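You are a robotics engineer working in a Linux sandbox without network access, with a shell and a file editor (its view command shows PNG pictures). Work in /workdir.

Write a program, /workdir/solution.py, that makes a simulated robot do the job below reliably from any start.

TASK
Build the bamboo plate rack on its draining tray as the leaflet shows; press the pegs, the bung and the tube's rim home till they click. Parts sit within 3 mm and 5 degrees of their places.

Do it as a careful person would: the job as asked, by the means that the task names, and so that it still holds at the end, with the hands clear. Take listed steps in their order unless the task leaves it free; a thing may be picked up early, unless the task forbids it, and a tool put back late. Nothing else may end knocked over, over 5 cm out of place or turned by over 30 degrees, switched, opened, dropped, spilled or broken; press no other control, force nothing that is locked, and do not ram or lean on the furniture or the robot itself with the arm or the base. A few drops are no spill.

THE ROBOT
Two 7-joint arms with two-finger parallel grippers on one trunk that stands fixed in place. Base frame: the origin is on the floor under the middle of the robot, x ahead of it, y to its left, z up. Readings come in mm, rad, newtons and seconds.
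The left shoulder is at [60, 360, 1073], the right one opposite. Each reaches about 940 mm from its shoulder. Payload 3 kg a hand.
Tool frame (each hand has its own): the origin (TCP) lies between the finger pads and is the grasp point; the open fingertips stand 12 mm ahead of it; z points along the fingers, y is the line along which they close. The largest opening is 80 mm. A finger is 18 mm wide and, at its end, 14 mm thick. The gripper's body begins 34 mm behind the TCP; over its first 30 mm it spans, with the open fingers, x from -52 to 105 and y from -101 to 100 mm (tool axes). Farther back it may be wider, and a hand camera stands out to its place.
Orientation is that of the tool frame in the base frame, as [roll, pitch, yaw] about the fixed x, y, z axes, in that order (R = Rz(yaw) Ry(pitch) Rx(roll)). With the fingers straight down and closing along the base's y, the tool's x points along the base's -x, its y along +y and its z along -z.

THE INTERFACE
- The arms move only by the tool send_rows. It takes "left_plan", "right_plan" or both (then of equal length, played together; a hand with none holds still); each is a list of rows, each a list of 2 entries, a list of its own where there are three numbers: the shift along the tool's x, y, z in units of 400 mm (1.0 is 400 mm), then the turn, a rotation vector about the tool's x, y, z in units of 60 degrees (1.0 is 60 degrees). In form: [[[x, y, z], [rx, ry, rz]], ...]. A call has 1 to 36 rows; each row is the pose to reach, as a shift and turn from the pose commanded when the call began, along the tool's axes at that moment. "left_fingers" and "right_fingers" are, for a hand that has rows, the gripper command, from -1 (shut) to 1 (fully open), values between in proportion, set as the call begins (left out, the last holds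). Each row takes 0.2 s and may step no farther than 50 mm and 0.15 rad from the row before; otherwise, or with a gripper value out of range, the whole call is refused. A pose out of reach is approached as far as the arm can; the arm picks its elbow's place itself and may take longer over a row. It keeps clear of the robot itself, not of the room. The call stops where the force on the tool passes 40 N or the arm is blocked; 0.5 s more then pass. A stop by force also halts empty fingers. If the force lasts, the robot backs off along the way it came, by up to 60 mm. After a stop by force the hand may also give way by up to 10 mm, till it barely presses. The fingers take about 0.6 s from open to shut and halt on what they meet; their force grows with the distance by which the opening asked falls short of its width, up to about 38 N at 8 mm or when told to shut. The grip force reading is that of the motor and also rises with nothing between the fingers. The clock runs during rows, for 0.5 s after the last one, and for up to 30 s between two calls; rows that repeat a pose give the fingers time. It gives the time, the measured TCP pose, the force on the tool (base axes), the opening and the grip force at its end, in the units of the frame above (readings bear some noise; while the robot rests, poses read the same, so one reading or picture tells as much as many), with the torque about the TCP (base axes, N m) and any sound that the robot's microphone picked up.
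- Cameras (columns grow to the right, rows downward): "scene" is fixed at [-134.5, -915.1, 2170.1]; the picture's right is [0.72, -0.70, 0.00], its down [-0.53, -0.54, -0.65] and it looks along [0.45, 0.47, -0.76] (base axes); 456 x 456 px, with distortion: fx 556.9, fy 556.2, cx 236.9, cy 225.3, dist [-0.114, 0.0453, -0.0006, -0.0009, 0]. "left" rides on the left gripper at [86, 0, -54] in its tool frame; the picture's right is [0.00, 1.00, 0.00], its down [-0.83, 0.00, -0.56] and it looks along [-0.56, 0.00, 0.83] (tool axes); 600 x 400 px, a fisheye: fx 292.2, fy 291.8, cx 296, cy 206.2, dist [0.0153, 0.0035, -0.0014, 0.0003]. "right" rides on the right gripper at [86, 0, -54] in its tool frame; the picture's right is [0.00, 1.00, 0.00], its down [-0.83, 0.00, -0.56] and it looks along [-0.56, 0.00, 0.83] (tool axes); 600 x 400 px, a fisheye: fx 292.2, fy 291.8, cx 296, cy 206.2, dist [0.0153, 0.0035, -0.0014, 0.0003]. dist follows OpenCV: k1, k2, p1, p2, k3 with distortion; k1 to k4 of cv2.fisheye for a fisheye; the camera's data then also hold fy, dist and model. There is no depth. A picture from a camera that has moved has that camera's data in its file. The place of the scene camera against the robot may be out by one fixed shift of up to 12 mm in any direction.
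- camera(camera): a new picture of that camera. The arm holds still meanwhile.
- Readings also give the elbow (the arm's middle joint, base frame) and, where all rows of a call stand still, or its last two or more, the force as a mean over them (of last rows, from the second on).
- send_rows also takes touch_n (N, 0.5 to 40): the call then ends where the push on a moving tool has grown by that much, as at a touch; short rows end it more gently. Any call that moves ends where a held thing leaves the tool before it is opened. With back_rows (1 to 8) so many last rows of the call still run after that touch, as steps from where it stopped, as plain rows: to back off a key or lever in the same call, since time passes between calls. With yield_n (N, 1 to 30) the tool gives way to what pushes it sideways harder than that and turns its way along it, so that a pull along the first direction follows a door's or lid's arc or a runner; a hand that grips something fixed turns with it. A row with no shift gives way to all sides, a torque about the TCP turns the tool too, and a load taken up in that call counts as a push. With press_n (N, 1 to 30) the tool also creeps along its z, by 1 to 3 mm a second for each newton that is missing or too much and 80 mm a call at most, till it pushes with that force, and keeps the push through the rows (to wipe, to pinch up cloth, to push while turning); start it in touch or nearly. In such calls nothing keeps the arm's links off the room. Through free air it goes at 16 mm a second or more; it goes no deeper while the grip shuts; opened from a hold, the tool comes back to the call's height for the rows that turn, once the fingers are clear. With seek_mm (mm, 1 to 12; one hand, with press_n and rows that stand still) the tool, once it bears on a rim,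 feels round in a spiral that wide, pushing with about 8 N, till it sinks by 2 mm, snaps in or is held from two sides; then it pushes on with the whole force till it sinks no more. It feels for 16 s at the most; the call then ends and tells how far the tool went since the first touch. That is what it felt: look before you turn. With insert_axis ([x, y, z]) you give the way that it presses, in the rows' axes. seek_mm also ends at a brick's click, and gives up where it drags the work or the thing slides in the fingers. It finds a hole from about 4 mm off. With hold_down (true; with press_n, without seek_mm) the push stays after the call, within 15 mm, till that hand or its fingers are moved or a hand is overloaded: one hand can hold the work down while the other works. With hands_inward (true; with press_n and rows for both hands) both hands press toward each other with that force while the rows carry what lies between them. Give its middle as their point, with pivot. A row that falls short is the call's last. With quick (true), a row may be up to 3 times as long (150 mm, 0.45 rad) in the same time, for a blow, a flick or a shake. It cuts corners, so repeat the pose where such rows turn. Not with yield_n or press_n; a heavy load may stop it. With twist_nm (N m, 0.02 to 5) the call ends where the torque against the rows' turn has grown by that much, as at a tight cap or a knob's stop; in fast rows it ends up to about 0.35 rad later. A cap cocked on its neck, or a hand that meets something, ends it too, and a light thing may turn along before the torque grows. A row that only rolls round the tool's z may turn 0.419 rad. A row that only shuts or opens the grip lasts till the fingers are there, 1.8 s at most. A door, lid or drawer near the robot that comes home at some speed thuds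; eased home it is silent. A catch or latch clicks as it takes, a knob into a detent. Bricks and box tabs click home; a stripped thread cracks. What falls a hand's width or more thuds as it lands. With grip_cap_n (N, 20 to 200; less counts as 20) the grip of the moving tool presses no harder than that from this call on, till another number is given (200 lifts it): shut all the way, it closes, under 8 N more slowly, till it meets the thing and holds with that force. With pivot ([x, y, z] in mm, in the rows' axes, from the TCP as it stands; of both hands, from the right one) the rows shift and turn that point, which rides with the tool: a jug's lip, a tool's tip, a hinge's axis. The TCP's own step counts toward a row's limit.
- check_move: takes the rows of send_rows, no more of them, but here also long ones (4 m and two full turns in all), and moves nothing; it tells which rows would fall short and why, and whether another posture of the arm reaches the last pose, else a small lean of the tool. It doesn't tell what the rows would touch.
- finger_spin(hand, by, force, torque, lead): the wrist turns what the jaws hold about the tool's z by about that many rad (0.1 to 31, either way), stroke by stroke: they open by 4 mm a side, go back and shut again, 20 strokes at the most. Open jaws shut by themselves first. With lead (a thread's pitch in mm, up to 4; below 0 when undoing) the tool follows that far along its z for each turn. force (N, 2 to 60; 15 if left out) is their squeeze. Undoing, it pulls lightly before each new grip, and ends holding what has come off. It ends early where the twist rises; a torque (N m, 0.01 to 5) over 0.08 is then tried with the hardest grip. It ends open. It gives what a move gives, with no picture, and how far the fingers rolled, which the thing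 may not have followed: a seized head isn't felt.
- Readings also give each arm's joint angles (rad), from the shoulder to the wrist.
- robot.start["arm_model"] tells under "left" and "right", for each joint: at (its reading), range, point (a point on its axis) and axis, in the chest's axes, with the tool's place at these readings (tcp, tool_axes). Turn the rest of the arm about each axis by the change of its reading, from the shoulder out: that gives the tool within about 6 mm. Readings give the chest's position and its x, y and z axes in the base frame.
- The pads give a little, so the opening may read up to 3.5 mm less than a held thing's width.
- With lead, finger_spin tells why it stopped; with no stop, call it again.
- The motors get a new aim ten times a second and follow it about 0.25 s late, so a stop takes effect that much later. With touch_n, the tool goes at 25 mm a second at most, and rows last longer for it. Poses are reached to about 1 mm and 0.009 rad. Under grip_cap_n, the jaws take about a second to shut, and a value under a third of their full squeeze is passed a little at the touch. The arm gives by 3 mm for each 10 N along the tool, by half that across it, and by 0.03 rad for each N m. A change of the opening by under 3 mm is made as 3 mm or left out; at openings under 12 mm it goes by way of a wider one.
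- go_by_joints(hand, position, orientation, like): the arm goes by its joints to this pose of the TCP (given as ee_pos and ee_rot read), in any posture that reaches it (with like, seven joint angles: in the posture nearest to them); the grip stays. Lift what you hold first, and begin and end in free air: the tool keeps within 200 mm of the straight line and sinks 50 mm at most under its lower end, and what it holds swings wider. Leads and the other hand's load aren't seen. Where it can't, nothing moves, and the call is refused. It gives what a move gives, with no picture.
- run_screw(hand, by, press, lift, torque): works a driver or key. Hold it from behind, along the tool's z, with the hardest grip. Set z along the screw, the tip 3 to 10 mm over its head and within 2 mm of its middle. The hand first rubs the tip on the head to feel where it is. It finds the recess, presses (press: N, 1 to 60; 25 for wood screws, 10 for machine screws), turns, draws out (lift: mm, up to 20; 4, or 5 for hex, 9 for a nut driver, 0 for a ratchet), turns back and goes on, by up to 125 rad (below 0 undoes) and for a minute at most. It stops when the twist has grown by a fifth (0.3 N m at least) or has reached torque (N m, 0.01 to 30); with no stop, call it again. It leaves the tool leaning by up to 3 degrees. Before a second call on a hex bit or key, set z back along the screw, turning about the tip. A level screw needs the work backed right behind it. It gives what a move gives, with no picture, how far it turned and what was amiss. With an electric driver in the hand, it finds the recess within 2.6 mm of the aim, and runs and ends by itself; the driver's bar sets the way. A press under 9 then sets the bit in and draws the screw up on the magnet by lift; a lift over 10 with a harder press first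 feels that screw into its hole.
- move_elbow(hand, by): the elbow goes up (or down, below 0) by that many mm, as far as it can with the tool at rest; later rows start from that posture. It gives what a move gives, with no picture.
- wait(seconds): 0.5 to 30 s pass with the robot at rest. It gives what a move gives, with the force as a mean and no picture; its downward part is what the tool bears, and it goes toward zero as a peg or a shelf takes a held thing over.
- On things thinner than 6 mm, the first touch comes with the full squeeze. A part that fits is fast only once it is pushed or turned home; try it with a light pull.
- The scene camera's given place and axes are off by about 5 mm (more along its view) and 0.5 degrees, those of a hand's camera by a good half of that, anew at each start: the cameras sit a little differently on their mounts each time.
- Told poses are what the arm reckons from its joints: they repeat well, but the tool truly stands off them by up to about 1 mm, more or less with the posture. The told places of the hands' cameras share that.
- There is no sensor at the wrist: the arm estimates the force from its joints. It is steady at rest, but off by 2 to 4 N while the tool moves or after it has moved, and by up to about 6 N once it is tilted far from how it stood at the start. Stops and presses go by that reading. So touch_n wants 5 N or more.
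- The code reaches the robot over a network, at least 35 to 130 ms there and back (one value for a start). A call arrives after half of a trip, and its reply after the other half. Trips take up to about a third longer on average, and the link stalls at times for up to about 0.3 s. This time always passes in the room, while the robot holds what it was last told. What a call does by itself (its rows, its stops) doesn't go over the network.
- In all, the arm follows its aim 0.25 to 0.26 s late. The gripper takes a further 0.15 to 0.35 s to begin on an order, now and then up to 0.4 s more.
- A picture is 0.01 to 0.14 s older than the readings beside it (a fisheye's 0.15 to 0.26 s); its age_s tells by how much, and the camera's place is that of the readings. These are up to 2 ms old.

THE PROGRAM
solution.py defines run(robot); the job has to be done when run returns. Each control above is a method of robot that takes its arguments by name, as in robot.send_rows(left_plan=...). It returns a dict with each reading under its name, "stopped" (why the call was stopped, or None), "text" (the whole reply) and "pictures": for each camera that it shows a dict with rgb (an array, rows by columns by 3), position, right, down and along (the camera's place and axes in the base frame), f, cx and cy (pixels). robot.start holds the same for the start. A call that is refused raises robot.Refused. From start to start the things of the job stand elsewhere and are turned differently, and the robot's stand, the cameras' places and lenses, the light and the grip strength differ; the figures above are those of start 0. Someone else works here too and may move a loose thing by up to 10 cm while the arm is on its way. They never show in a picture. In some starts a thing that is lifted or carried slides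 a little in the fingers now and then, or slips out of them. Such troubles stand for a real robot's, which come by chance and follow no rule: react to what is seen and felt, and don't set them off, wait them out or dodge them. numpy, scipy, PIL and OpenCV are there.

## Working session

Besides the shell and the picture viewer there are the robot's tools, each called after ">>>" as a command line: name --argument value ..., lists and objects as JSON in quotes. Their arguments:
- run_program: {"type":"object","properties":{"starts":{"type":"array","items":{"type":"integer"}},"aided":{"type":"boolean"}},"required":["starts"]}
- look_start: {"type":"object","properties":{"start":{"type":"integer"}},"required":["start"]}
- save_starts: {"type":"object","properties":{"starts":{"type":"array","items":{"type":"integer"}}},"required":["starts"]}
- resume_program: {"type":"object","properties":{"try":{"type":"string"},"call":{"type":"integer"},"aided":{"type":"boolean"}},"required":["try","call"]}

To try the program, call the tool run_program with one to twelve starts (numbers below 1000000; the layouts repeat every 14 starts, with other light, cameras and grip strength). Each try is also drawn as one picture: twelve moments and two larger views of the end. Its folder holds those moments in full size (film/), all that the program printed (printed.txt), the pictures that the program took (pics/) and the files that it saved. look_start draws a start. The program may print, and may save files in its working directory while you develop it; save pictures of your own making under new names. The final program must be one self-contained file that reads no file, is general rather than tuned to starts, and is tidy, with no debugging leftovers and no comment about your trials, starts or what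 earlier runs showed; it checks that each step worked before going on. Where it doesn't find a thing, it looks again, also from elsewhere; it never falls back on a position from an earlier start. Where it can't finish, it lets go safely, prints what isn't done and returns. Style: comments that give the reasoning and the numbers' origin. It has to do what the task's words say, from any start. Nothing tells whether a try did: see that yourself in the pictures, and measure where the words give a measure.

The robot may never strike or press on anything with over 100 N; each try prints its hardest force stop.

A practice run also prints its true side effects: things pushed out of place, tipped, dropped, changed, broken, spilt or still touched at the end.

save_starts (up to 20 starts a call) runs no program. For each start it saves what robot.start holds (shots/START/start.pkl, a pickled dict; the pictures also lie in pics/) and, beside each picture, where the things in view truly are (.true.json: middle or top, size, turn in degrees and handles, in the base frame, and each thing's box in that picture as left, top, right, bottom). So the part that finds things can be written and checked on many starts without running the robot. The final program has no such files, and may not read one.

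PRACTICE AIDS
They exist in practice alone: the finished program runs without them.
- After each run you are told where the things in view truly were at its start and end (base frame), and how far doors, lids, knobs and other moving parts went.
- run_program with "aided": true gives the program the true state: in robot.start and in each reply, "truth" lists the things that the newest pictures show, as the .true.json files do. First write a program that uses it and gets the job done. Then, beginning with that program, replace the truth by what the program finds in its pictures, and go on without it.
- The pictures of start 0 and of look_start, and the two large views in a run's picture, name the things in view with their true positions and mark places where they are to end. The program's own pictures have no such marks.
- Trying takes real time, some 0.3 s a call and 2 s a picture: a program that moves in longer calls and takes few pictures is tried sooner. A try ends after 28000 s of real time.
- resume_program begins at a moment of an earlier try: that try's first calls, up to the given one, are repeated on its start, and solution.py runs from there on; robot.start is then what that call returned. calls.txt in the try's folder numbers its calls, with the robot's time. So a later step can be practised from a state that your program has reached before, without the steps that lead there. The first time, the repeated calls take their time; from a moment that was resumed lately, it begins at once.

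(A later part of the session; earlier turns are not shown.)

>>> run_program --starts '[151,152,153,154,155,156,157,158,159,160,161,162]'

```text
start 151: the program ran to its end; ended at 926 s after 416 calls; force stops 0; side effects: none; picture: runs/061_start151/film.png
truly, at the start (base frame, mm): draining tray middle [766.0, -76.0, 751.0], turned 174.0 degrees; rack foot middle [650.0, 157.0, 752.0], turned 53.0 degrees; rack rail middle [841.0, 336.0, 751.0], turned -177.0 degrees; rack foot middle [809.0, 220.0, 752.0], turned -33.0 degrees; rack rail middle [674.0, 420.0, 751.0], turned 15.0 degrees; drain sieve middle [684.0, -437.0, 744.0], turned 36.0 degrees; chopstick tube middle [771.0, -439.0, 792.0], turned -71.0 degrees; rack peg middle [610.0, -285.0, 784.0], turned -74.0 degrees; rack peg middle [652.0, -273.0, 784.0], turned -74.0 degrees; rack peg middle [694.0, -261.0, 784.0], turned -74.0 degrees; rack peg middle [737.0, -249.0, 784.0], turned -74.0 degrees; rack peg middle [779.0, -237.0, 784.0], turned -74.0 degrees; rack peg middle [622.0, -328.0, 784.0], turned -74.0 degrees; rack peg middle [664.0, -316.0, 784.0], turned -74.0 degrees; rack peg middle [706.0, -303.0, 784.0], turned -74.0 degrees; rack peg middle [749.0, -291.0, 784.0], turned -74.0 degrees
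truly, at the end (base frame, mm): draining tray middle [724.0, -89.0, 751.0], turned 175.0 degrees; rack foot middle [857.0, -101.0, 756.0], turned 85.0 degrees; rack rail middle [764.0, -54.0, 765.0], turned 175.0 degrees; rack foot middle [665.0, -83.0, 756.0], turned -95.0 degrees; rack rail middle [757.0, -130.0, 765.0], turned 175.0 degrees; chopstick tube middle [600.0, -112.0, 805.0], turned -77.0 degrees; rack peg middle [829.0, -136.0, 804.0], turned -81.0 degrees; rack peg middle [800.0, -57.0, 804.0], turned -80.0 degrees; rack peg middle [764.0, -54.0, 804.0], turned -81.0 degrees; rack peg middle [728.0, -51.0, 804.0], turned -80.0 degrees; rack peg middle [693.0, -48.0, 804.0], turned -80.0 degrees; rack peg middle [836.0, -61.0, 804.0], turned -50.0 degrees; rack peg middle [793.0, -133.0, 804.0], turned -80.0 degrees; rack peg middle [757.0, -129.0, 804.0], turned -80.0 degrees; rack peg middle [721.0, -126.0, 804.0], turned -80.0 degrees; rack peg middle [685.0, -123.0, 804.0], turned -80.0 degrees
The rack is built.

start 152: the program ran to its end; ended at 1162 s after 491 calls; force stops 0; side effects: none; picture: runs/061_start152/film.png
truly, at the start (base frame, mm): draining tray middle [764.0, 93.0, 751.0], turned -8.0 degrees; rack foot middle [636.0, 330.0, 752.0], turned -16.0 degrees; rack rail middle [816.0, 408.0, 751.0], turned -177.0 degrees; rack foot middle [876.0, 313.0, 752.0], turned 165.0 degrees; rack rail middle [797.0, 484.0, 751.0], turned 15.0 degrees; drain sieve middle [921.0, -418.0, 744.0], turned -144.0 degrees; chopstick tube middle [957.0, -329.0, 792.0], turned 111.0 degrees; rack peg middle [670.0, -199.0, 784.0], turned -92.0 degrees; rack peg middle [714.0, -201.0, 784.0], turned -92.0 degrees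; rack peg middle [758.0, -203.0, 784.0], turned -92.0 degrees; rack peg middle [802.0, -204.0, 784.0], turned -92.0 degrees; rack peg middle [845.0, -206.0, 784.0], turned -92.0 degrees; rack peg middle [668.0, -243.0, 784.0], turned -92.0 degrees; rack peg middle [712.0, -245.0, 784.0], turned -92.0 degrees; rack peg middle [756.0, -247.0, 784.0], turned -92.0 degrees; rack peg middle [800.0, -248.0, 784.0], turned -92.0 degrees
truly, at the end (base frame, mm): draining tray middle [744.0, 99.0, 751.0], turned -9.0 degrees; rack foot middle [612.0, 120.0, 756.0], turned -99.0 degrees; rack rail middle [713.0, 142.0, 765.0], turned 171.0 degrees; rack foot middle [801.0, 89.0, 756.0], turned 81.0 degrees; rack rail middle [700.0, 67.0, 765.0], turned -9.0 degrees; drain sieve middle [871.0, 112.0, 748.0], turned -153.0 degrees; chopstick tube middle [871.0, 112.0, 805.0], turned 102.0 degrees; rack peg middle [784.0, 130.0, 804.0], turned -70.0 degrees; rack peg middle [748.0, 136.0, 804.0], turned -25.0 degrees; rack peg middle [713.0, 142.0, 804.0], turned -55.0 degrees; rack peg middle [677.0, 148.0, 804.0], turned -84.0 degrees; rack peg middle [642.0, 154.0, 804.0], turned -99.0 degrees; rack peg middle [630.0, 78.0, 804.0], turned -85.0 degrees; rack peg middle [665.0, 73.0, 804.0], turned -100.0 degrees; rack peg middle [700.0, 67.0, 804.0], turned -100.0 degrees; rack peg middle [736.0, 61.0, 804.0], turned -70.0 degrees
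The rack is built.

start 153: the program ran to its end; ended at 977 s after 432 calls; force stops 0; side effects: none; picture: runs/061_start153/film.png
truly, at the start (base frame, mm): draining tray middle [747.0, -4.0, 751.0], turned -88.0 degrees; rack foot middle [750.0, 208.0, 752.0], turned 10.0 degrees; rack rail middle [821.0, 347.0, 751.0], turned -5.0 degrees; rack foot middle [875.0, 280.0, 752.0], turned 7.0 degrees; rack rail middle [674.0, 502.0, 751.0], turned 146.0 degrees; drain sieve middle [586.0, -444.0, 744.0], turned -50.0 degrees; chopstick tube middle [769.0, -429.0, 792.0], turned -165.0 degrees; rack peg middle [685.0, -287.0, 784.0], turned -76.0 degrees; rack peg middle [728.0, -276.0, 784.0], turned -76.0 degrees; rack peg middle [771.0, -266.0, 784.0], turned -76.0 degrees; rack peg middle [813.0, -255.0, 784.0], turned -76.0 degrees; rack peg middle [856.0, -245.0, 784.0], turned -76.0 degrees; rack peg middle [696.0, -330.0, 784.0], turned -76.0 degrees; rack peg middle [738.0, -319.0, 784.0], turned -76.0 degrees; rack peg middle [781.0, -309.0, 784.0], turned -76.0 degrees; rack peg middle [824.0, -298.0, 784.0], turned -76.0 degrees
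truly, at the end (base frame, mm): draining tray middle [751.0, -3.0, 751.0], turned -88.0 degrees; rack foot middle [745.0, 130.0, 756.0], turned 2.0 degrees; rack rail middle [710.0, 32.0, 765.0], turned -88.0 degrees; rack foot middle [752.0, -62.0, 756.0], turned 2.0 degrees; rack rail middle [786.0, 35.0, 765.0], turned 92.0 degrees; drain sieve middle [790.0, -124.0, 748.0], turned -47.0 degrees; chopstick tube middle [789.0, -124.0, 805.0], turned -162.0 degrees; rack peg middle [789.0, -37.0, 804.0], turned -13.0 degrees; rack peg middle [788.0, -1.0, 804.0], turned -28.0 degrees; rack peg middle [786.0, 35.0, 804.0], turned -43.0 degrees; rack peg middle [785.0, 71.0, 804.0], turned -43.0 degrees; rack peg middle [783.0, 107.0, 805.0], turned -43.0 degrees; rack peg middle [708.0, 104.0, 804.0], turned -73.0 degrees; rack peg middle [709.0, 68.0, 804.0], turned -73.0 degrees; rack peg middle [710.0, 32.0, 804.0], turned -73.0 degrees; rack peg middle [712.0, -4.0, 804.0], turned -72.0 degrees
The rack is built.

start 154: the program ran to its end; ended at 927 s after 416 calls; force stops 1, the hardest at 40 N; side effects: none; picture: runs/061_start154/film.png
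truly, at the start (base frame, mm): draining tray middle [781.0, -101.0, 751.0], turned -109.0 degrees; rack foot middle [652.0, 159.0, 752.0], turned -179.0 degrees; rack rail middle [743.0, 415.0, 751.0], turned 12.0 degrees; rack foot middle [771.0, 211.0, 752.0], turned 169.0 degrees; rack rail middle [684.0, 320.0, 751.0], turned -165.0 degrees; drain sieve middle [923.0, -425.0, 744.0], turned 175.0 degrees; chopstick tube middle [851.0, -526.0, 792.0], turned 49.0 degrees; rack peg middle [651.0, -349.0, 784.0], turned -82.0 degrees; rack peg middle [694.0, -343.0, 784.0], turned -82.0 degrees; rack peg middle [738.0, -336.0, 784.0], turned -82.0 degrees; rack peg middle [781.0, -330.0, 784.0], turned -82.0 degrees; rack peg middle [825.0, -323.0, 784.0], turned -82.0 degrees; rack peg middle [657.0, -393.0, 784.0], turned -82.0 degrees; rack peg middle [701.0, -386.0, 784.0], turned -82.0 degrees; rack peg middle [744.0, -380.0, 784.0], turned -82.0 degrees; rack peg middle [788.0, -373.0, 784.0], turned -82.0 degrees
truly, at the end (base frame, mm): draining tray middle [785.0, -101.0, 751.0], turned -109.0 degrees; rack foot middle [827.0, 26.0, 756.0], turned 161.0 degrees; rack rail middle [760.0, -53.0, 765.0], turned -109.0 degrees; rack foot middle [766.0, -156.0, 756.0], turned 161.0 degrees; rack rail middle [832.0, -77.0, 765.0], turned -109.0 degrees; drain sieve middle [778.0, -227.0, 748.0], turned -38.0 degrees; chopstick tube middle [777.0, -227.0, 805.0], turned 45.0 degrees; rack peg middle [855.0, -9.0, 804.0], turned -4.0 degrees; rack peg middle [844.0, -43.0, 804.0], turned -49.0 degrees; rack peg middle [832.0, -77.0, 804.0], turned -64.0 degrees; rack peg middle [748.0, -87.0, 804.0], turned -79.0 degrees; rack peg middle [737.0, -121.0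, 804.0], turned -80.0 degrees; rack peg middle [783.0, 15.0, 804.0], turned -79.0 degrees; rack peg middle [772.0, -19.0, 804.0], turned -79.0 degrees; rack peg middle [760.0, -53.0, 804.0], turned -79.0 degrees; rack peg middle [821.0, -111.0, 804.0], turned -79.0 degrees
The rack is built.

start 155: the program ran to its end; ended at 978 s after 461 calls; force stops 0; side effects: none; picture: runs/061_start155/film.png
truly, at the start (base frame, mm): draining tray middle [749.0, -100.0, 751.0], turned -88.0 degrees; rack foot middle [597.0, 28.0, 752.0], turned -105.0 degrees; rack rail middle [793.0, 184.0, 751.0], turned -8.0 degrees; rack foot middle [735.0, 126.0, 752.0], turned 2.0 degrees; rack rail middle [888.0, 377.0, 751.0], turned -147.0 degrees; drain sieve middle [562.0, -290.0, 744.0], turned -8.0 degrees; chopstick tube middle [705.0, -525.0, 792.0], turned -17.0 degrees; rack peg middle [684.0, -311.0, 784.0], turned -95.0 degrees; rack peg middle [728.0, -315.0, 784.0], turned -95.0 degrees; rack peg middle [772.0, -318.0, 784.0], turned -95.0 degrees; rack peg middle [816.0, -322.0, 784.0], turned -95.0 degrees; rack peg middle [860.0, -326.0, 784.0], turned -95.0 degrees; rack peg middle [681.0, -355.0, 784.0], turned -95.0 degrees; rack peg middle [725.0, -359.0, 784.0], turned -95.0 degrees; rack peg middle [769.0, -362.0, 784.0], turned -95.0 degrees; rack peg middle [812.0, -366.0, 784.0], turned -95.0 degrees
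truly, at the end (base frame, mm): draining tray middle [750.0, -98.0, 751.0], turned -88.0 degrees; rack foot middle [751.0, -156.0, 756.0], turned -178.0 degrees; rack rail middle [786.0, -59.0, 765.0], turned -88.0 degrees; rack foot middle [745.0, 36.0, 756.0], turned 2.0 degrees; rack rail middle [709.0, -62.0, 765.0], turned 92.0 degrees; chopstick tube middle [788.0, -219.0, 805.0], turned -16.0 degrees; rack peg middle [783.0, 13.0, 804.0], turned -58.0 degrees; rack peg middle [785.0, -23.0, 804.0], turned -103.0 degrees; rack peg middle [709.0, -62.0, 804.0], turned -88.0 degrees; rack peg middle [708.0, -26.0, 804.0], turned -104.0 degrees; rack peg middle [788.0, -131.0, 804.0], turned 62.0 degrees; rack peg middle [712.0, -134.0, 804.0], turned -88.0 degrees; rack peg middle [711.0, -98.0, 804.0], turned -88.0 degrees; rack peg middle [786.0, -58.0, 804.0], turned -103.0 degrees; rack peg middle [787.0, -95.0, 804.0], turned -103.0 degrees; rack peg middle [707.0, 10.0, 804.0], turned -88.0 degrees
The rack is built.

start 156: the program ran to its end; ended at 946 s after 434 calls; force stops 0; side effects: none; picture: runs/061_start156/film.png
truly, at the start (base frame, mm): draining tray middle [762.0, -68.0, 751.0], turned -91.0 degrees; rack foot middle [601.0, 42.0, 752.0], turned -105.0 degrees; rack rail middle [754.0, 314.0, 751.0], turned 0.0 degrees; rack foot middle [833.0, 207.0, 752.0], turned 55.0 degrees; rack rail middle [731.0, 464.0, 751.0], turned -19.0 degrees; drain sieve middle [580.0, -150.0, 744.0], turned 30.0 degrees; chopstick tube middle [629.0, -369.0, 792.0], turned -37.0 degrees; rack peg middle [740.0, -285.0, 784.0], turned -91.0 degrees; rack peg middle [784.0, -285.0, 784.0], turned -91.0 degrees; rack peg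 middle [828.0, -286.0, 784.0], turned -91.0 degrees; rack peg middle [872.0, -287.0, 784.0], turned -91.0 degrees; rack peg middle [916.0, -287.0, 784.0], turned -91.0 degrees; rack peg middle [739.0, -328.0, 784.0], turned -91.0 degrees; rack peg middle [783.0, -329.0, 784.0], turned -91.0 degrees; rack peg middle [827.0, -330.0, 784.0], turned -91.0 degrees; rack peg middle [871.0, -331.0, 784.0], turned -91.0 degrees
truly, at the end (base frame, mm): draining tray middle [762.0, -67.0, 751.0], turned -91.0 degrees; rack foot middle [765.0, 67.0, 756.0], turned 179.0 degrees; rack rail middle [724.0, -29.0, 765.0], turned -91.0 degrees; rack foot middle [760.0, -125.0, 756.0], turned -1.0 degrees; rack rail middle [801.0, -30.0, 765.0], turned -91.0 degrees; drain sieve middle [794.0, -190.0, 748.0], turned 29.0 degrees; chopstick tube middle [793.0, -190.0, 805.0], turned -36.0 degrees; rack peg middle [802.0, 42.0, 804.0], turned -16.0 degrees; rack peg middle [801.0, 6.0, 804.0], turned -31.0 degrees; rack peg middle [801.0, -30.0, 804.0], turned -46.0 degrees; rack peg middle [800.0, -66.0, 804.0], turned -122.0 degrees; rack peg middle [799.0, -102.0, 804.0], turned 44.0 degrees; rack peg middle [726.0, 43.0, 804.0], turned -91.0 degrees; rack peg middle [725.0, 8.0, 804.0], turned -76.0 degrees; rack peg middle [724.0, -29.0, 804.0], turned -76.0 degrees; rack peg middle [723.0, -65.0, 804.0], turned 44.0 degrees
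The rack is built.

start 157: the program ran to its end; ended at 1023 s after 447 calls; force stops 0; side effects: none; picture: runs/061_start157/film.png
truly, at the start (base frame, mm): draining tray middle [761.0, -61.0, 751.0], turned -87.0 degrees; rack foot middle [853.0, 146.0, 752.0], turned -173.0 degrees; rack rail middle [821.0, 428.0, 751.0], turned 162.0 degrees; rack foot middle [707.0, 293.0, 752.0], turned 1.0 degrees; rack rail middle [921.0, 244.0, 751.0], turned 11.0 degrees; drain sieve middle [638.0, -488.0, 744.0], turned 161.0 degrees; chopstick tube middle [882.0, -451.0, 792.0], turned -58.0 degrees; rack peg middle [649.0, -273.0, 784.0], turned -106.0 degrees; rack peg middle [691.0, -286.0, 784.0], turned -106.0 degrees; rack peg middle [734.0, -298.0, 784.0], turned -106.0 degrees; rack peg middle [776.0, -311.0, 784.0], turned -106.0 degrees; rack peg middle [818.0, -323.0, 784.0], turned -106.0 degrees; rack peg middle [637.0, -316.0, 784.0], turned -106.0 degrees; rack peg middle [679.0, -328.0, 784.0], turned -106.0 degrees; rack peg middle [721.0, -341.0, 784.0], turned -106.0 degrees; rack peg middle [763.0, -353.0, 784.0], turned -106.0 degrees
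truly, at the end (base frame, mm): draining tray middle [761.0, -62.0, 751.0], turned -87.0 degrees; rack foot middle [763.0, -120.0, 756.0], turned -177.0 degrees; rack rail middle [796.0, -22.0, 765.0], turned 93.0 degrees; rack foot middle [754.0, 72.0, 756.0], turned 3.0 degrees; rack rail middle [720.0, -26.0, 765.0], turned -87.0 degrees; drain sieve middle [801.0, -182.0, 748.0], turned 163.0 degrees; chopstick tube middle [801.0, -183.0, 805.0], turned -56.0 degrees; rack peg middle [799.0, -94.0, 804.0], turned -40.0 degrees; rack peg middle [798.0, -58.0, 804.0], turned -102.0 degrees; rack peg middle [720.0, -26.0, 804.0], turned -102.0 degrees; rack peg middle [722.0, -62.0, 804.0], turned -102.0 degrees; rack peg middle [723.0, -97.0, 804.0], turned -103.0 degrees; rack peg middle [717.0, 46.0, 804.0], turned -102.0 degrees; rack peg middle [718.0, 10.0, 804.0], turned -103.0 degrees; rack peg middle [796.0, -22.0, 804.0], turned 166.0 degrees; rack peg middle [794.0, 14.0, 804.0], turned 153.0 degrees
The rack is built.

start 158: the program ran to its end; ended at 1016 s after 456 calls; force stops 0; side effects: none; picture: runs/061_start158/film.png
truly, at the start (base frame, mm): draining tray middle [763.0, -51.0, 751.0], turned -179.0 degrees; rack foot middle [832.0, 93.0, 752.0], turned -3.0 degrees; rack rail middle [760.0, 245.0, 751.0], turned 0.0 degrees; rack foot middle [609.0, 151.0, 752.0], turned 151.0 degrees; rack rail middle [711.0, 373.0, 751.0], turned 135.0 degrees; drain sieve middle [583.0, -537.0, 744.0], turned -25.0 degrees; chopstick tube middle [892.0, -231.0, 792.0], turned -20.0 degrees; rack peg middle [717.0, -385.0, 784.0], turned -68.0 degrees; rack peg middle [758.0, -368.0, 784.0], turned -68.0 degrees;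 rack peg middle [799.0, -352.0, 784.0], turned -68.0 degrees; rack peg middle [839.0, -335.0, 784.0], turned -68.0 degrees; rack peg middle [880.0, -318.0, 784.0], turned -68.0 degrees; rack peg middle [734.0, -426.0, 784.0], turned -68.0 degrees; rack peg middle [775.0, -409.0, 784.0], turned -68.0 degrees; rack peg middle [816.0, -392.0, 784.0], turned -68.0 degrees; rack peg middle [856.0, -376.0, 784.0], turned -68.0 degrees
truly, at the end (base frame, mm): draining tray middle [720.0, -63.0, 751.0], turned -179.0 degrees; rack foot middle [661.0, -63.0, 756.0], turned 91.0 degrees; rack rail middle [756.0, -24.0, 765.0], turned 1.0 degrees; rack foot middle [853.0, -61.0, 756.0], turned 91.0 degrees; rack rail middle [757.0, -100.0, 765.0], turned 1.0 degrees; chopstick tube middle [598.0, -98.0, 805.0], turned -22.0 degrees; rack peg middle [685.0, -101.0, 805.0], turned -75.0 degrees; rack peg middle [721.0, -24.0, 804.0], turned -74.0 degrees; rack peg middle [756.0, -23.0, 804.0], turned -73.0 degrees; rack peg middle [793.0, -100.0, 804.0], turned -104.0 degrees; rack peg middle [828.0, -23.0, 804.0], turned -105.0 degrees; rack peg middle [684.0, -25.0, 804.0], turned -59.0 degrees; rack peg middle [721.0, -100.0, 804.0], turned -74.0 degrees; rack peg middle [757.0, -100.0, 805.0], turned -74.0 degrees; rack peg middle [792.0, -23.0, 804.0], turned -30.0 degrees; rack peg middle [829.0, -99.0, 804.0], turned -60.0 degrees
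The rack is built.

start 159: the program ran to its end; ended at 1016 s after 447 calls; force stops 0; side effects: none; picture: runs/061_start159/film.png
truly, at the start (base frame, mm): draining tray middle [701.0, 44.0, 751.0], turned -97.0 degrees; rack foot middle [713.0, 278.0, 752.0], turned 1.0 degrees; rack rail middle [898.0, 141.0, 751.0], turned 104.0 degrees; rack foot middle [829.0, 367.0, 752.0], turned 19.0 degrees; rack rail middle [671.0, 472.0, 751.0], turned 68.0 degrees; drain sieve middle [564.0, -224.0, 744.0], turned 99.0 degrees; chopstick tube middle [744.0, -371.0, 792.0], turned 99.0 degrees; rack peg middle [664.0, -192.0, 784.0], turned -96.0 degrees; rack peg middle [707.0, -196.0, 784.0], turned -96.0 degrees; rack peg middle [751.0, -201.0, 784.0], turned -96.0 degrees; rack peg middle [795.0, -205.0, 784.0], turned -96.0 degrees; rack peg middle [839.0, -210.0, 784.0], turned -96.0 degrees; rack peg middle [659.0, -236.0, 784.0], turned -96.0 degrees; rack peg middle [703.0, -240.0, 784.0], turned -96.0 degrees; rack peg middle [747.0, -245.0, 784.0], turned -96.0 degrees; rack peg middle [791.0, -249.0, 784.0], turned -96.0 degrees
truly, at the end (base frame, mm): draining tray middle [704.0, 41.0, 751.0], turned -98.0 degrees; rack foot middle [722.0, 173.0, 756.0], turned -8.0 degrees; rack rail middle [671.0, 83.0, 765.0], turned -98.0 degrees; rack foot middle [696.0, -17.0, 756.0], turned -8.0 degrees; rack rail middle [746.0, 73.0, 765.0], turned 82.0 degrees; chopstick tube middle [722.0, -85.0, 805.0], turned 94.0 degrees; rack peg middle [737.0, 2.0, 804.0], turned -69.0 degrees; rack peg middle [742.0, 38.0, 804.0], turned -95.0 degrees; rack peg middle [747.0, 73.0, 804.0], turned -52.0 degrees; rack peg middle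 [751.0, 109.0, 804.0], turned -53.0 degrees; rack peg middle [756.0, 145.0, 804.0], turned -68.0 degrees; rack peg middle [680.0, 154.0, 804.0], turned -97.0 degrees; rack peg middle [676.0, 120.0, 804.0], turned -83.0 degrees; rack peg middle [671.0, 83.0, 804.0], turned -83.0 degrees; rack peg middle [667.0, 48.0, 804.0], turned -82.0 degrees; rack peg middle [662.0, 12.0, 804.0], turned -98.0 degrees
The rack is built.

start 160: the program ran to its end; ended at 1173 s after 511 calls; force stops 0; side effects: none; picture: runs/061_start160/film.png
truly, at the start (base frame, mm): draining tray middle [717.0, 95.0, 751.0], turned 15.0 degrees; rack foot middle [692.0, 317.0, 752.0], turned -13.0 degrees; rack rail middle [704.0, 440.0, 751.0], turned -4.0 degrees; rack foot middle [891.0, 282.0, 752.0], turned 21.0 degrees; rack rail middle [790.0, 563.0, 751.0], turned 30.0 degrees; drain sieve middle [742.0, -355.0, 744.0], turned 59.0 degrees; chopstick tube middle [579.0, -156.0, 792.0], turned 121.0 degrees; rack peg middle [681.0, -88.0, 784.0], turned -92.0 degrees; rack peg middle [725.0, -89.0, 784.0], turned -92.0 degrees; rack peg middle [769.0, -90.0, 784.0], turned -92.0 degrees; rack peg middle [813.0, -92.0, 784.0], turned -92.0 degrees; rack peg middle [857.0, -93.0, 784.0], turned -92.0 degrees; rack peg middle [680.0, -132.0, 784.0], turned -92.0 degrees; rack peg middle [724.0, -133.0, 784.0], turned -92.0 degrees; rack peg middle [768.0, -134.0, 784.0], turned -92.0 degrees; rack peg middle [812.0, -136.0, 784.0], turned -92.0 degrees
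truly, at the end (base frame, mm): draining tray middle [717.0, 100.0, 751.0], turned 16.0 degrees; rack foot middle [588.0, 63.0, 756.0], turned -74.0 degrees; rack rail middle [691.0, 53.0, 765.0], turned -164.0 degrees; rack foot middle [773.0, 117.0, 756.0], turned -74.0 degrees; rack rail middle [670.0, 126.0, 765.0], turned 16.0 degrees; chopstick tube middle [824.0, 167.0, 805.0], turned 124.0 degrees; rack peg middle [725.0, 64.0, 804.0], turned -88.0 degrees; rack peg middle [691.0, 54.0, 804.0], turned -89.0 degrees; rack peg middle [622.0, 33.0, 804.0], turned -74.0 degrees; rack peg middle [760.0, 74.0, 804.0], turned -44.0 degrees; rack peg middle [656.0, 43.0, 804.0], turned -88.0 degrees; rack peg middle [739.0, 146.0, 804.0], turned -74.0 degrees; tube rim middle [824.0, 167.0, 856.0], turned 26.0 degrees; drain bung middle [849.0, 85.0, 755.0], turned 46.0 degrees
The rack is built.

start 161: the program ran to its end; ended at 1168 s after 536 calls; force stops 0; side effects: none; picture: runs/061_start161/film.png
truly, at the start (base frame, mm): draining tray middle [788.0, -101.0, 751.0], turned -80.0 degrees; rack foot middle [735.0, 116.0, 752.0], turned 1.0 degrees; rack rail middle [760.0, 245.0, 751.0], turned 0.0 degrees; rack foot middle [669.0, 165.0, 752.0], turned -177.0 degrees; rack rail middle [781.0, 371.0, 751.0], turned 30.0 degrees; drain sieve middle [631.0, -367.0, 744.0], turned 140.0 degrees; chopstick tube middle [576.0, -459.0, 792.0], turned -38.0 degrees; rack peg middle [735.0, -370.0, 784.0], turned -81.0 degrees; rack peg middle [778.0, -363.0, 784.0], turned -81.0 degrees; rack peg middle [822.0, -356.0, 784.0], turned -81.0 degrees; rack peg middle [865.0, -349.0, 784.0], turned -81.0 degrees; rack peg middle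 [908.0, -342.0, 784.0], turned -81.0 degrees; rack peg middle [742.0, -413.0, 784.0], turned -81.0 degrees; rack peg middle [785.0, -406.0, 784.0], turned -81.0 degrees; rack peg middle [829.0, -399.0, 784.0], turned -81.0 degrees; rack peg middle [872.0, -392.0, 784.0], turned -81.0 degrees
truly, at the end (base frame, mm): draining tray middle [765.0, -84.0, 751.0], turned -79.0 degrees; rack foot middle [739.0, 48.0, 756.0], turned 11.0 degrees; rack rail middle [794.0, -39.0, 765.0], turned -79.0 degrees; rack foot middle [775.0, -140.0, 756.0], turned -169.0 degrees; rack rail middle [719.0, -53.0, 765.0], turned 101.0 degrees; drain sieve middle [821.0, -197.0, 748.0], turned 152.0 degrees; chopstick tube middle [821.0, -197.0, 805.0], turned -40.0 degrees; rack peg middle [781.0, 32.0, 804.0], turned -64.0 degrees; rack peg middle [787.0, -4.0, 804.0], turned -94.0 degrees; rack peg middle [794.0, -39.0, 804.0], turned -80.0 degrees; rack peg middle [801.0, -75.0, 805.0], turned -79.0 degrees; rack peg middle [808.0, -110.0, 804.0], turned -109.0 degrees; rack peg middle [733.0, -124.0, 804.0], turned -81.0 degrees; rack peg middle [726.0, -88.0, 804.0], turned -79.0 degrees; rack peg middle [719.0, -53.0, 805.0], turned -94.0 degrees; rack peg middle [712.0, -17.0, 804.0], turned -108.0 degrees
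The rack is built.

start 162: the program ran to its end; ended at 882 s after 399 calls; force stops 0; side effects: none; picture: runs/061_start162/film.png
truly, at the start (base frame, mm): draining tray middle [758.0, 36.0, 751.0], turned -91.0 degrees; rack foot middle [849.0, 274.0, 752.0], turned -6.0 degrees; rack rail middle [786.0, 376.0, 751.0], turned 1.0 degrees; rack foot middle [650.0, 332.0, 752.0], turned -4.0 degrees; rack rail middle [703.0, 469.0, 751.0], turned 17.0 degrees; drain sieve middle [699.0, -350.0, 744.0], turned -119.0 degrees; chopstick tube middle [819.0, -418.0, 792.0], turned 54.0 degrees; rack peg middle [672.0, -173.0, 784.0], turned -90.0 degrees; rack peg middle [716.0, -173.0, 784.0], turned -90.0 degrees; rack peg middle [760.0, -173.0, 784.0], turned -90.0 degrees; rack peg middle [804.0, -173.0, 784.0], turned -90.0 degrees; rack peg middle [848.0, -173.0, 784.0], turned -90.0 degrees; rack peg middle [672.0, -217.0, 784.0], turned -90.0 degrees; rack peg middle [716.0, -217.0, 784.0], turned -90.0 degrees; rack peg middle [760.0, -217.0, 784.0], turned -90.0 degrees; rack peg middle [804.0, -217.0, 784.0], turned -90.0 degrees
truly, at the end (base frame, mm): draining tray middle [760.0, 35.0, 751.0], turned -91.0 degrees; rack foot middle [758.0, -23.0, 756.0], turned -1.0 degrees; rack rail middle [798.0, 73.0, 765.0], turned -91.0 degrees; rack foot middle [763.0, 169.0, 756.0], turned -1.0 degrees; rack rail middle [722.0, 74.0, 765.0], turned -91.0 degrees; chopstick tube middle [791.0, -87.0, 805.0], turned 52.0 degrees; rack peg middle [800.0, 145.0, 804.0], turned -77.0 degrees; rack peg middle [799.0, 109.0, 804.0], turned -1.0 degrees; rack peg middle [798.0, 73.0, 804.0], turned -1.0 degrees; rack peg middle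 [798.0, 37.0, 804.0], turned -46.0 degrees; rack peg middle [797.0, 1.0, 804.0], turned -57.0 degrees; rack peg middle [724.0, 146.0, 804.0], turned -76.0 degrees; rack peg middle [723.0, 110.0, 804.0], turned 14.0 degrees; rack peg middle [722.0, 74.0, 804.0], turned -76.0 degrees; rack peg middle [722.0, 38.0, 804.0], turned -77.0 degrees; rack peg middle [721.0, 2.0, 804.0], turned -106.0 degrees
The rack is built.
```

```bash
cd /workdir; ./st 061 | sed -E 's/ poke-?[01]\.[0-9]+//g; s/ \([0-9. ]+\)//g; s/\| pe[LR]( [0-9.~!-]+)+ //g; s/\| pe\*[0-9]+ //g' | cut -c1-520
```

```text
061_start151 pull left [-45.4  -12.16   0.  ] [-40.   -93.5   19.98] | buR 7.6 7.5 8.1 9.2 2.8 !24 | foR 4.4 0.7 poke6.01 ~0.11 | foL 0.0 | raL 0.3 | raL 0.4 | siR -0.6 | tuR 1.0 | riR 1.9 !24
061_start152 pull left [-30.91   8.28   0.  ] [-90.  -93.5  17. ] | buL <bung is not where it was> {[ 615.39 -330.73 750. ] [-0. -0. 1.] pic56} | buR 2.5 !24 | foL 0.9 | foL 1.3 poke2.50 ~1.30 | raL 4.4 | raL 0.5 | siR>rest down0.99 | siL 1.1 | tuR>rest down-0.02 | tuL 0.6 | riR>rest down0.68 | riL 2.1 !24
061_start153 buR 8.0 2.8 !24 | foL 3.8 3.0 3.4 0.2 | foL 0.5 | raL 0.7 | raL 0.5 | siR -0.9 | tuR 0.7 | riR 7.7 1.8 !24
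061_start154 buR 9.5 8.7 8.7 9.3 3.0 !24 | foL 0.7 | foL 2.0 poke7.50 ~1.60 | raL>rest down-0.50 | raR 0.7 | raL 0.6 | siR -0.8 | tuR 0.2 | riR 1.8 !15
061_start155 buR <bung is not where it was> {[ 566.76 -422.64 750. ] [0. 0. 1.] pic42} | buR 7.6 7.5 7.4 8.8 7.5 9.0 7.7 8.2 7.4 9.2 2.5 !24 | foL 0.4 | foR 0.7 | raL 0.3 | raL 0.2 | siR 5.9 0.9 | tuR 1.1 | riR 1.7 !24
061_start156 buR 7.2 7.6 7.6 8.4 2.9 !24 | foL 0.4 | foL 0.7 | raL <rail is not where it was> {[782.06 502.06 751.01] [ 0. -0. 1.] pic118} | raL 0.4 | raL 0.5 | siR 0.3 | tuR -0.2 | riR 1.9 !15
061_start157 buR 1.9 !24 | foL <foot is not where it was> {[713.4 348.02 752. ] [ 0. -0. 1.] pic58} | foL 0.5 | foL 0.5 | raL SLID-6.04 -0.1 | raL 0.9 | siR -1.8 | tuR 1.1 | riR 1.6 !24
061_start158 pull left [-45.4  -12.16   0.  ] [-40.   -93.5   19.35] | buR <bung is not where it was> {[ 648.58 -183.66 750. ] [-0. -0. 1.] pic55} | buR 2.6 !24 | foR 3.4 1.9 poke7.42 ~1.42 | foL 0.5 | raL 0.8 | raL 0.4 | siR 1.8 | tuR 0.2 | riR 1.9 !24
061_start159 buL 7.5 2.3 !24 | foL 0.3 | foL <foot slip> {[735.76 107.03 759.84] [ 0.06 -0.02 1. ] pic86} | foL -0.4 | raL 0.4 | raL 0.9 | siR 2.9 2.8 0.3 | tuR 0.7 | riR>rest down1.01 | riR 1.8 !24
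061_start160 buR>rest down-0.47 | buL 3.9 !24 | foL 0.5 | foL 1.4 | raL 0.4 | raL <rail slip> {[699.62 346.95 751. ] [ 0. -1. -0.] pic148} | raL>rest down-0.65 {[659.93 321.12 853. ] [-1. -0. -0.] pic173} | raL>rest <rail slip> {[696.75 397.4 751.31] [0. 0. 1.] pic193} | raL 0.6 | siR>rest down0.36 | siL 0.4 | tuL 0.8 | riR>rest down1.26 | riL 3.0 !24
061_start161 buR 6.9 2.3 !24 | foL 0.8 | foR 6.3 1.1 poke6.44 ~6.34 poke6.44 <foot does not sit right> {[ 810.6 -156.72 758.44] [ 0.04 -0.03 1. ] pic109} | foR -0.4 PULL | raL 0.6 | raL 0.4 | peR <peg slip> {[ 789.2 -291.02 746.42] [-1. -0. 0.] pic369} | peR>rest down-0.35 {[ 620.31 -239.59 746.42] [-1. -0. 0.] pic392} | peR>rest down-0.38 {[ 623.06 -241.36 779.25] [-0. -0. 1.] pic413} | siR 0.0 | tuR 0.8 | riR <rim is not where it was> {[ 669.41 -528.94 746. ] [-0. -0. 1.] pic515} | riR 1.9 !24
061_start162 buR 2.5 !24 | foL 0.5 | foL 0.9 poke6.12 ~0.82 | raL 0.3 | raL 0.4 | siR -0.0 | tuR 0.7 | riR 2.2 !24
```

```bash
cd /workdir; grep -n -i force runs/061_start154/log.txt | head -20; ls runs | tail -5
```

```text
148:   #99 t235.1 send r n4 {'seek_mm': 4, 'press_n': 8} p[ 819.6 -178.4  781.1] F[ 1.1 -1.   0.6] q3=-0.23 gap9.2 the right went: [-5.8, -1.4, -5.8] | stops so far: 1, the hardest at 40 N | stopped in row 4 (right hand): the force on the tool passed its limit at 40 N (the readings are from after the stop); the commanded pose is now the measured one
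061_start158
061_start159
061_start160
061_start161
061_start162
```

```bash
cd /workdir; cat mk.sh; cat fin.py | head -60; wc -l src/*.py
```

```text
#!/bin/sh
# build solution.py from the sources, plus an optional trial tail
cd /workdir; cat src/*.py > solution.py; for f in "$@"; do cat $f >> solution.py; done; python3 -m py_compile solution.py
"""build the final solution.py: the sources without note() calls and lines marked '# dev'"""
import ast, glob, re, sys
src = ''.join(open(f).read() for f in sorted(glob.glob('/workdir/src/*.py')))
lines = src.split('\n'); drop = set()
for node in ast.walk(ast.parse(src)):
    if isinstance(node, ast.Expr) and isinstance(node.value, ast.Call) and getattr(node.value.func, 'id', '') == 'note':
        drop |= set(range(node.lineno - 1, node.end_lineno))
    if isinstance(node, ast.FunctionDef) and node.name == 'note':
        drop |= set(range(node.lineno - 1, node.end_lineno + 2))
out = '\n'.join(l for i, l in enumerate(lines) if i not in drop and not l.rstrip().endswith('# dev'))
tree = ast.parse(out)
open(sys.argv[1] if sys.argv[1:] else '/workdir/solution.py', 'w').write(out)
# checks
names = [n.id for n in ast.walk(tree) if isinstance(n, ast.Name) and isinstance(n.ctx, ast.Load)]
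attrs = [n.attr for n in ast.walk(tree) if isinstance(n, ast.Attribute) and isinstance(n.ctx, ast.Load)]
for n in ast.walk(tree):
    if isinstance(n, (ast.FunctionDef, ast.ClassDef)) and n.name not in names + attrs and not n.name.startswith('__') and n.name != 'run':
        print('unused def', n.name)
    if isinstance(n, ast.FunctionDef):
        loads = {m.id for m in ast.walk(n) if isinstance(m, ast.Name) and isinstance(m.ctx, ast.Load)}
        for m in ast.walk(n):
            if isinstance(m, ast.Name) and isinstance(m.ctx, ast.Store) and m.id not in loads and m.id != '_': print('unused local', n.name, m.id)
            if isinstance(m, ast.arg) and m.arg not in loads and m.arg != 'self': print('unused arg', n.name, m.arg)
    if isinstance(n, ast.Attribute) and isinstance(n.ctx, ast.Store) and n.attr not in attrs: print('unused attr', n.attr)
for n in tree.body:
    if isinstance(n, ast.Assign):
        for m in ast.walk(n):
            if isinstance(m, ast.Name) and isinstance(m.ctx, ast.Store) and m.id not in names: print('unused global', m.id)
long = [(i + 1, len(l)) for i, l in enumerate(out.split('\n')) if len(l) > 120]
print(out.count('\n'), 'lines;', len(long), 'over 120:', long)
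   388 src/a_shapes.py
   311 src/b_vision.py
   173 src/c_search.py
   178 src/c_trace.py
   199 src/d_arm.py
   476 src/e_plan.py
   774 src/f_job.py
  2499 total
```

```bash
cd /workdir; sed -n 125,175p runs/061_start154/log.txt | grep -vE "^ *(round|refit|trace|votes|view|fits|search)" | cut -c1-260
```

```text
held foot 0.93 ([-0.43  0.32 -0.53] [ 0.04  0.31 -0.1 ]) pic84
sight foot ([-0.14  0.01  0.34] [ 0.08 -0.07 -0.03]) ([-0.06  0.07 -0.  ] [0.   0.   0.03]) (0.92 74.00) (0.98 236.21) pic84
   #85 t192.3 send l n3  p[ 705.5 -136.3  806.1] F[ 0.9 -0.7 -2.2] q3=0.10 gap19.2 
   #86 t194.9 send l n10 {'touch_n': 12} p[ 705.3 -136.6  774.9] F[ 0.1 -1.1 -1.6] q3=0.10 gap19.2 
   #87 t197.9 send l n12 {'touch_n': 7} p[ 707.  -137.7  767.4] F[-0.2 -1.4 -0.6] q3=0.09 gap19.2 stopped in row 12 (left hand): TOUCH
tap foot 2.02 [0. 0.] [ 1.17 -0.76]
   #88 t199.9 send l n5 {'fingers': -0.05} p[ 705.9 -137.2  767.1] F[ 0.1 -1.7 -0.2] q3=0.09 gap38.4 
   #89 t201.3 send l n4  p[ 706.5 -137.3  812.3] F[ 0.  -2.  -0.7] q3=0.11 gap38.4 
placed foot 2.85 ([ 1.73 -0.36  1.05] [ 0.15 -0.86 -0.11]) 0.99 pic90
   #91 t204.0 send l n7 {'fingers': -1.0} p[ 710.7 -137.7  807.2] F[-0.8 -1.2 -0.6] q3=0.00 gap0.0 
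   #92 t208.6 send l n20 {'touch_n': 8} p[ 711.3 -137.4  782.9] F[-0.7 -2.1  0.2] q3=0.00 gap0.0 
   #93 t210.5 send l n8 {'touch_n': 8} p[ 711.6 -137.7  782.8] F[-1.1 -2.5  0.7] q3=0.00 gap0.0 stopped in row 7 (left hand): TOUCH
pressed foot 8 0.95 0
   #94 t211.8 send l n4  p[ 711.3 -137.7  827.7] F[-0.9 -0.6 -0.8] q3=0.02 gap0.0 
   #95 t216.5 send l n20  p[680.4 218.6 919. ] F[-0.2 -0.9 -0.3] q3=-0.17 gap0.0 
   #96 t220.1 send l n15  p[661.  500.3 990.9] F[-0.4 -1.5 -0.2] q3=-0.53 gap0.0 
   #97 t224.8 send r n18 {'fingers': -1.0} p[ 824.5 -177.1  804.2] F[ 1.1 -1.1 -1.4] q3=-0.24 gap0.0 
   #98 t229.4 send r n20 {'touch_n': 8} p[ 825.1 -176.9  787. ] F[0.2 0.3 0.1] q3=-0.24 gap0.0 stopped in row 20 (right hand): TOUCH
pressed foot 8 7.50 0
   #99 t235.1 send r n4 {'seek_mm': 4, 'press_n': 8} p[ 819.6 -178.4  781.1] F[ 1.1 -1.   0.6] q3=-0.23 gap9.2 the right went: [-5.8, -1.4, -5.8] | stops so far: 1, the hardest at 40 N | stopped in row 4 (right hand): the force on the tool passed its limit at 
sought foot 1.60
   #100 t236.9 send r n8 {'touch_n': 8} p[ 820.3 -177.6  781.1] F[ 1.4 -0.9  0. ] q3=-0.23 gap0.0 stops so far: 1, the hardest at 40 N | stopped in row 6 (right hand): TOUCH
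pressed foot 8 1.60 0
   #101 t238.3 send r n4  p[ 819.6 -178.5  825.5] F[ 2.2  0.  -1.1] q3=-0.24 gap0.0 stops so far: 1, the hardest at 40 N
plan rail left 2.52 [-165.34   -0.     -0.  ] [-90.  -0.   0.] [ 0.  0. 18.] [580.     0.   751.01] [0. 0. 1.] False
   #102 t243.3 send r n16  p[ 659.3 -500.4  990.1] F[ 0.2  1.2 -0.6] q3=-0.42 gap0.0 stops so far: 1, the hardest at 40 N
   #103 t248.2 send l n20 {'fingers': 0.05} p[680.3 359.9 890.7] F[ 0.1  0.6 -0.9] q3=-0.08 gap42.4 stops so far: 1, the hardest at 40 N
   #104 t251.2 send l n12 {'fingers': 0.05} p[685.8 321.1 803.6] F[-1.6 -0.8 -0.1] q3=0.04 gap42.4 stops so far: 1, the hardest at 40 N
   #106 t252.3 send l n2  p[686.4 320.1 790.6] F[ 0.3 -0.6 -1.6] q3=0.04 gap42.4 stops so far: 1, the hardest at 40 N
   #107 t254.7 send l n9 {'touch_n': 10} p[686.2 319.8 758.1] F[-0.1 -2.8 -0.9] q3=0.04 gap42.4 stops so far: 1, the hardest at 40 N
   #108 t256.7 send l n5 {'fingers': -1.0} p[686.2 319.8 758.2] F[ 0.1 -2.9 -0.9] q3=0.04 gap21.8 stops so far: 1, the hardest at 40 N
gripped 21.80 ([ 0.29  0.39 -0.2 ] [-0.32 -0.    0.11])
   #109 t261.3 send l n20  p[586.6  19.3 790.8] F[ 0.7 -0.5 -1.5] q3=-0.16 gap21.8 stops so far: 1, the hardest at 40 N
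   #110 t262.7 send l n4  p[580.6   0.3 782.3] F[ 0.1 -0.8 -0.9] q3=-0.16 gap21.8 stops so far: 1, the hardest at 40 N
held rail 0.70 ([-0.65 -1.52 -0.19] [ 0.01  0.24 -0.33]) pic111
   #112 t266.8 send l n19 {'touch_n': 6} p[579.3   0.6 757.9] F[ 0.4 -1.8 -0.5] q3=-0.15 gap21.8 stops so far: 1, the hardest at 40 N | stopped in row 15 (left hand): TOUCH
down rail -0.50 ([-0.29 -0.37 -0.5 ] [0.24 0.13 0.19])
   #113 t268.8 send l n5 {'fingers': 0.05} p[579.3   0.5 757.9] F[ 0.1 -2.   0.1] q3=-0.15 gap41.9 stops so far: 1, the hardest at 40 N
   #114 t270.2 send l n4  p[578.9   1.  802.7] F[-0.5 -0.8  0.9] q3=-0.16 gap41.9 stops so far: 1, the hardest at 40 N
plan rail right 0.50 [90. -0.  0.] [71.23 -0.    0.  ] [-60.   0.  18.] [830.85 -78.01 764.51] [0. 0. 1.] True
   #115 t275.2 send l n20  p[660.3 499.8 991.5] F[-0.5 -1.8  0.3] q3=-0.68 gap41.9 stops so far: 1, the hardest at 40 N
   #116 t276.4 send l n3  p[660.4 499.7 990.5] F[ 0.2 -1.6 -0.4] q3=-0.68 gap41.9 stops so far: 1, the hardest at 40 N
   #117 t281.4 send r n20 {'fingers': 0.05} p[579.6 -60.  802.9] F[-0.1 -0.4 -1.3] q3=0.03 gap41.9 stops so far: 1, the hardest at 40 N
   #118 t282.3 send r n2 {'fingers': 0.05} p[579.5 -60.3 802.5] F[-0.2 -0.3 -1.4] q3=0.03 gap41.9 stops so far: 1, the hardest at 40 N
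```

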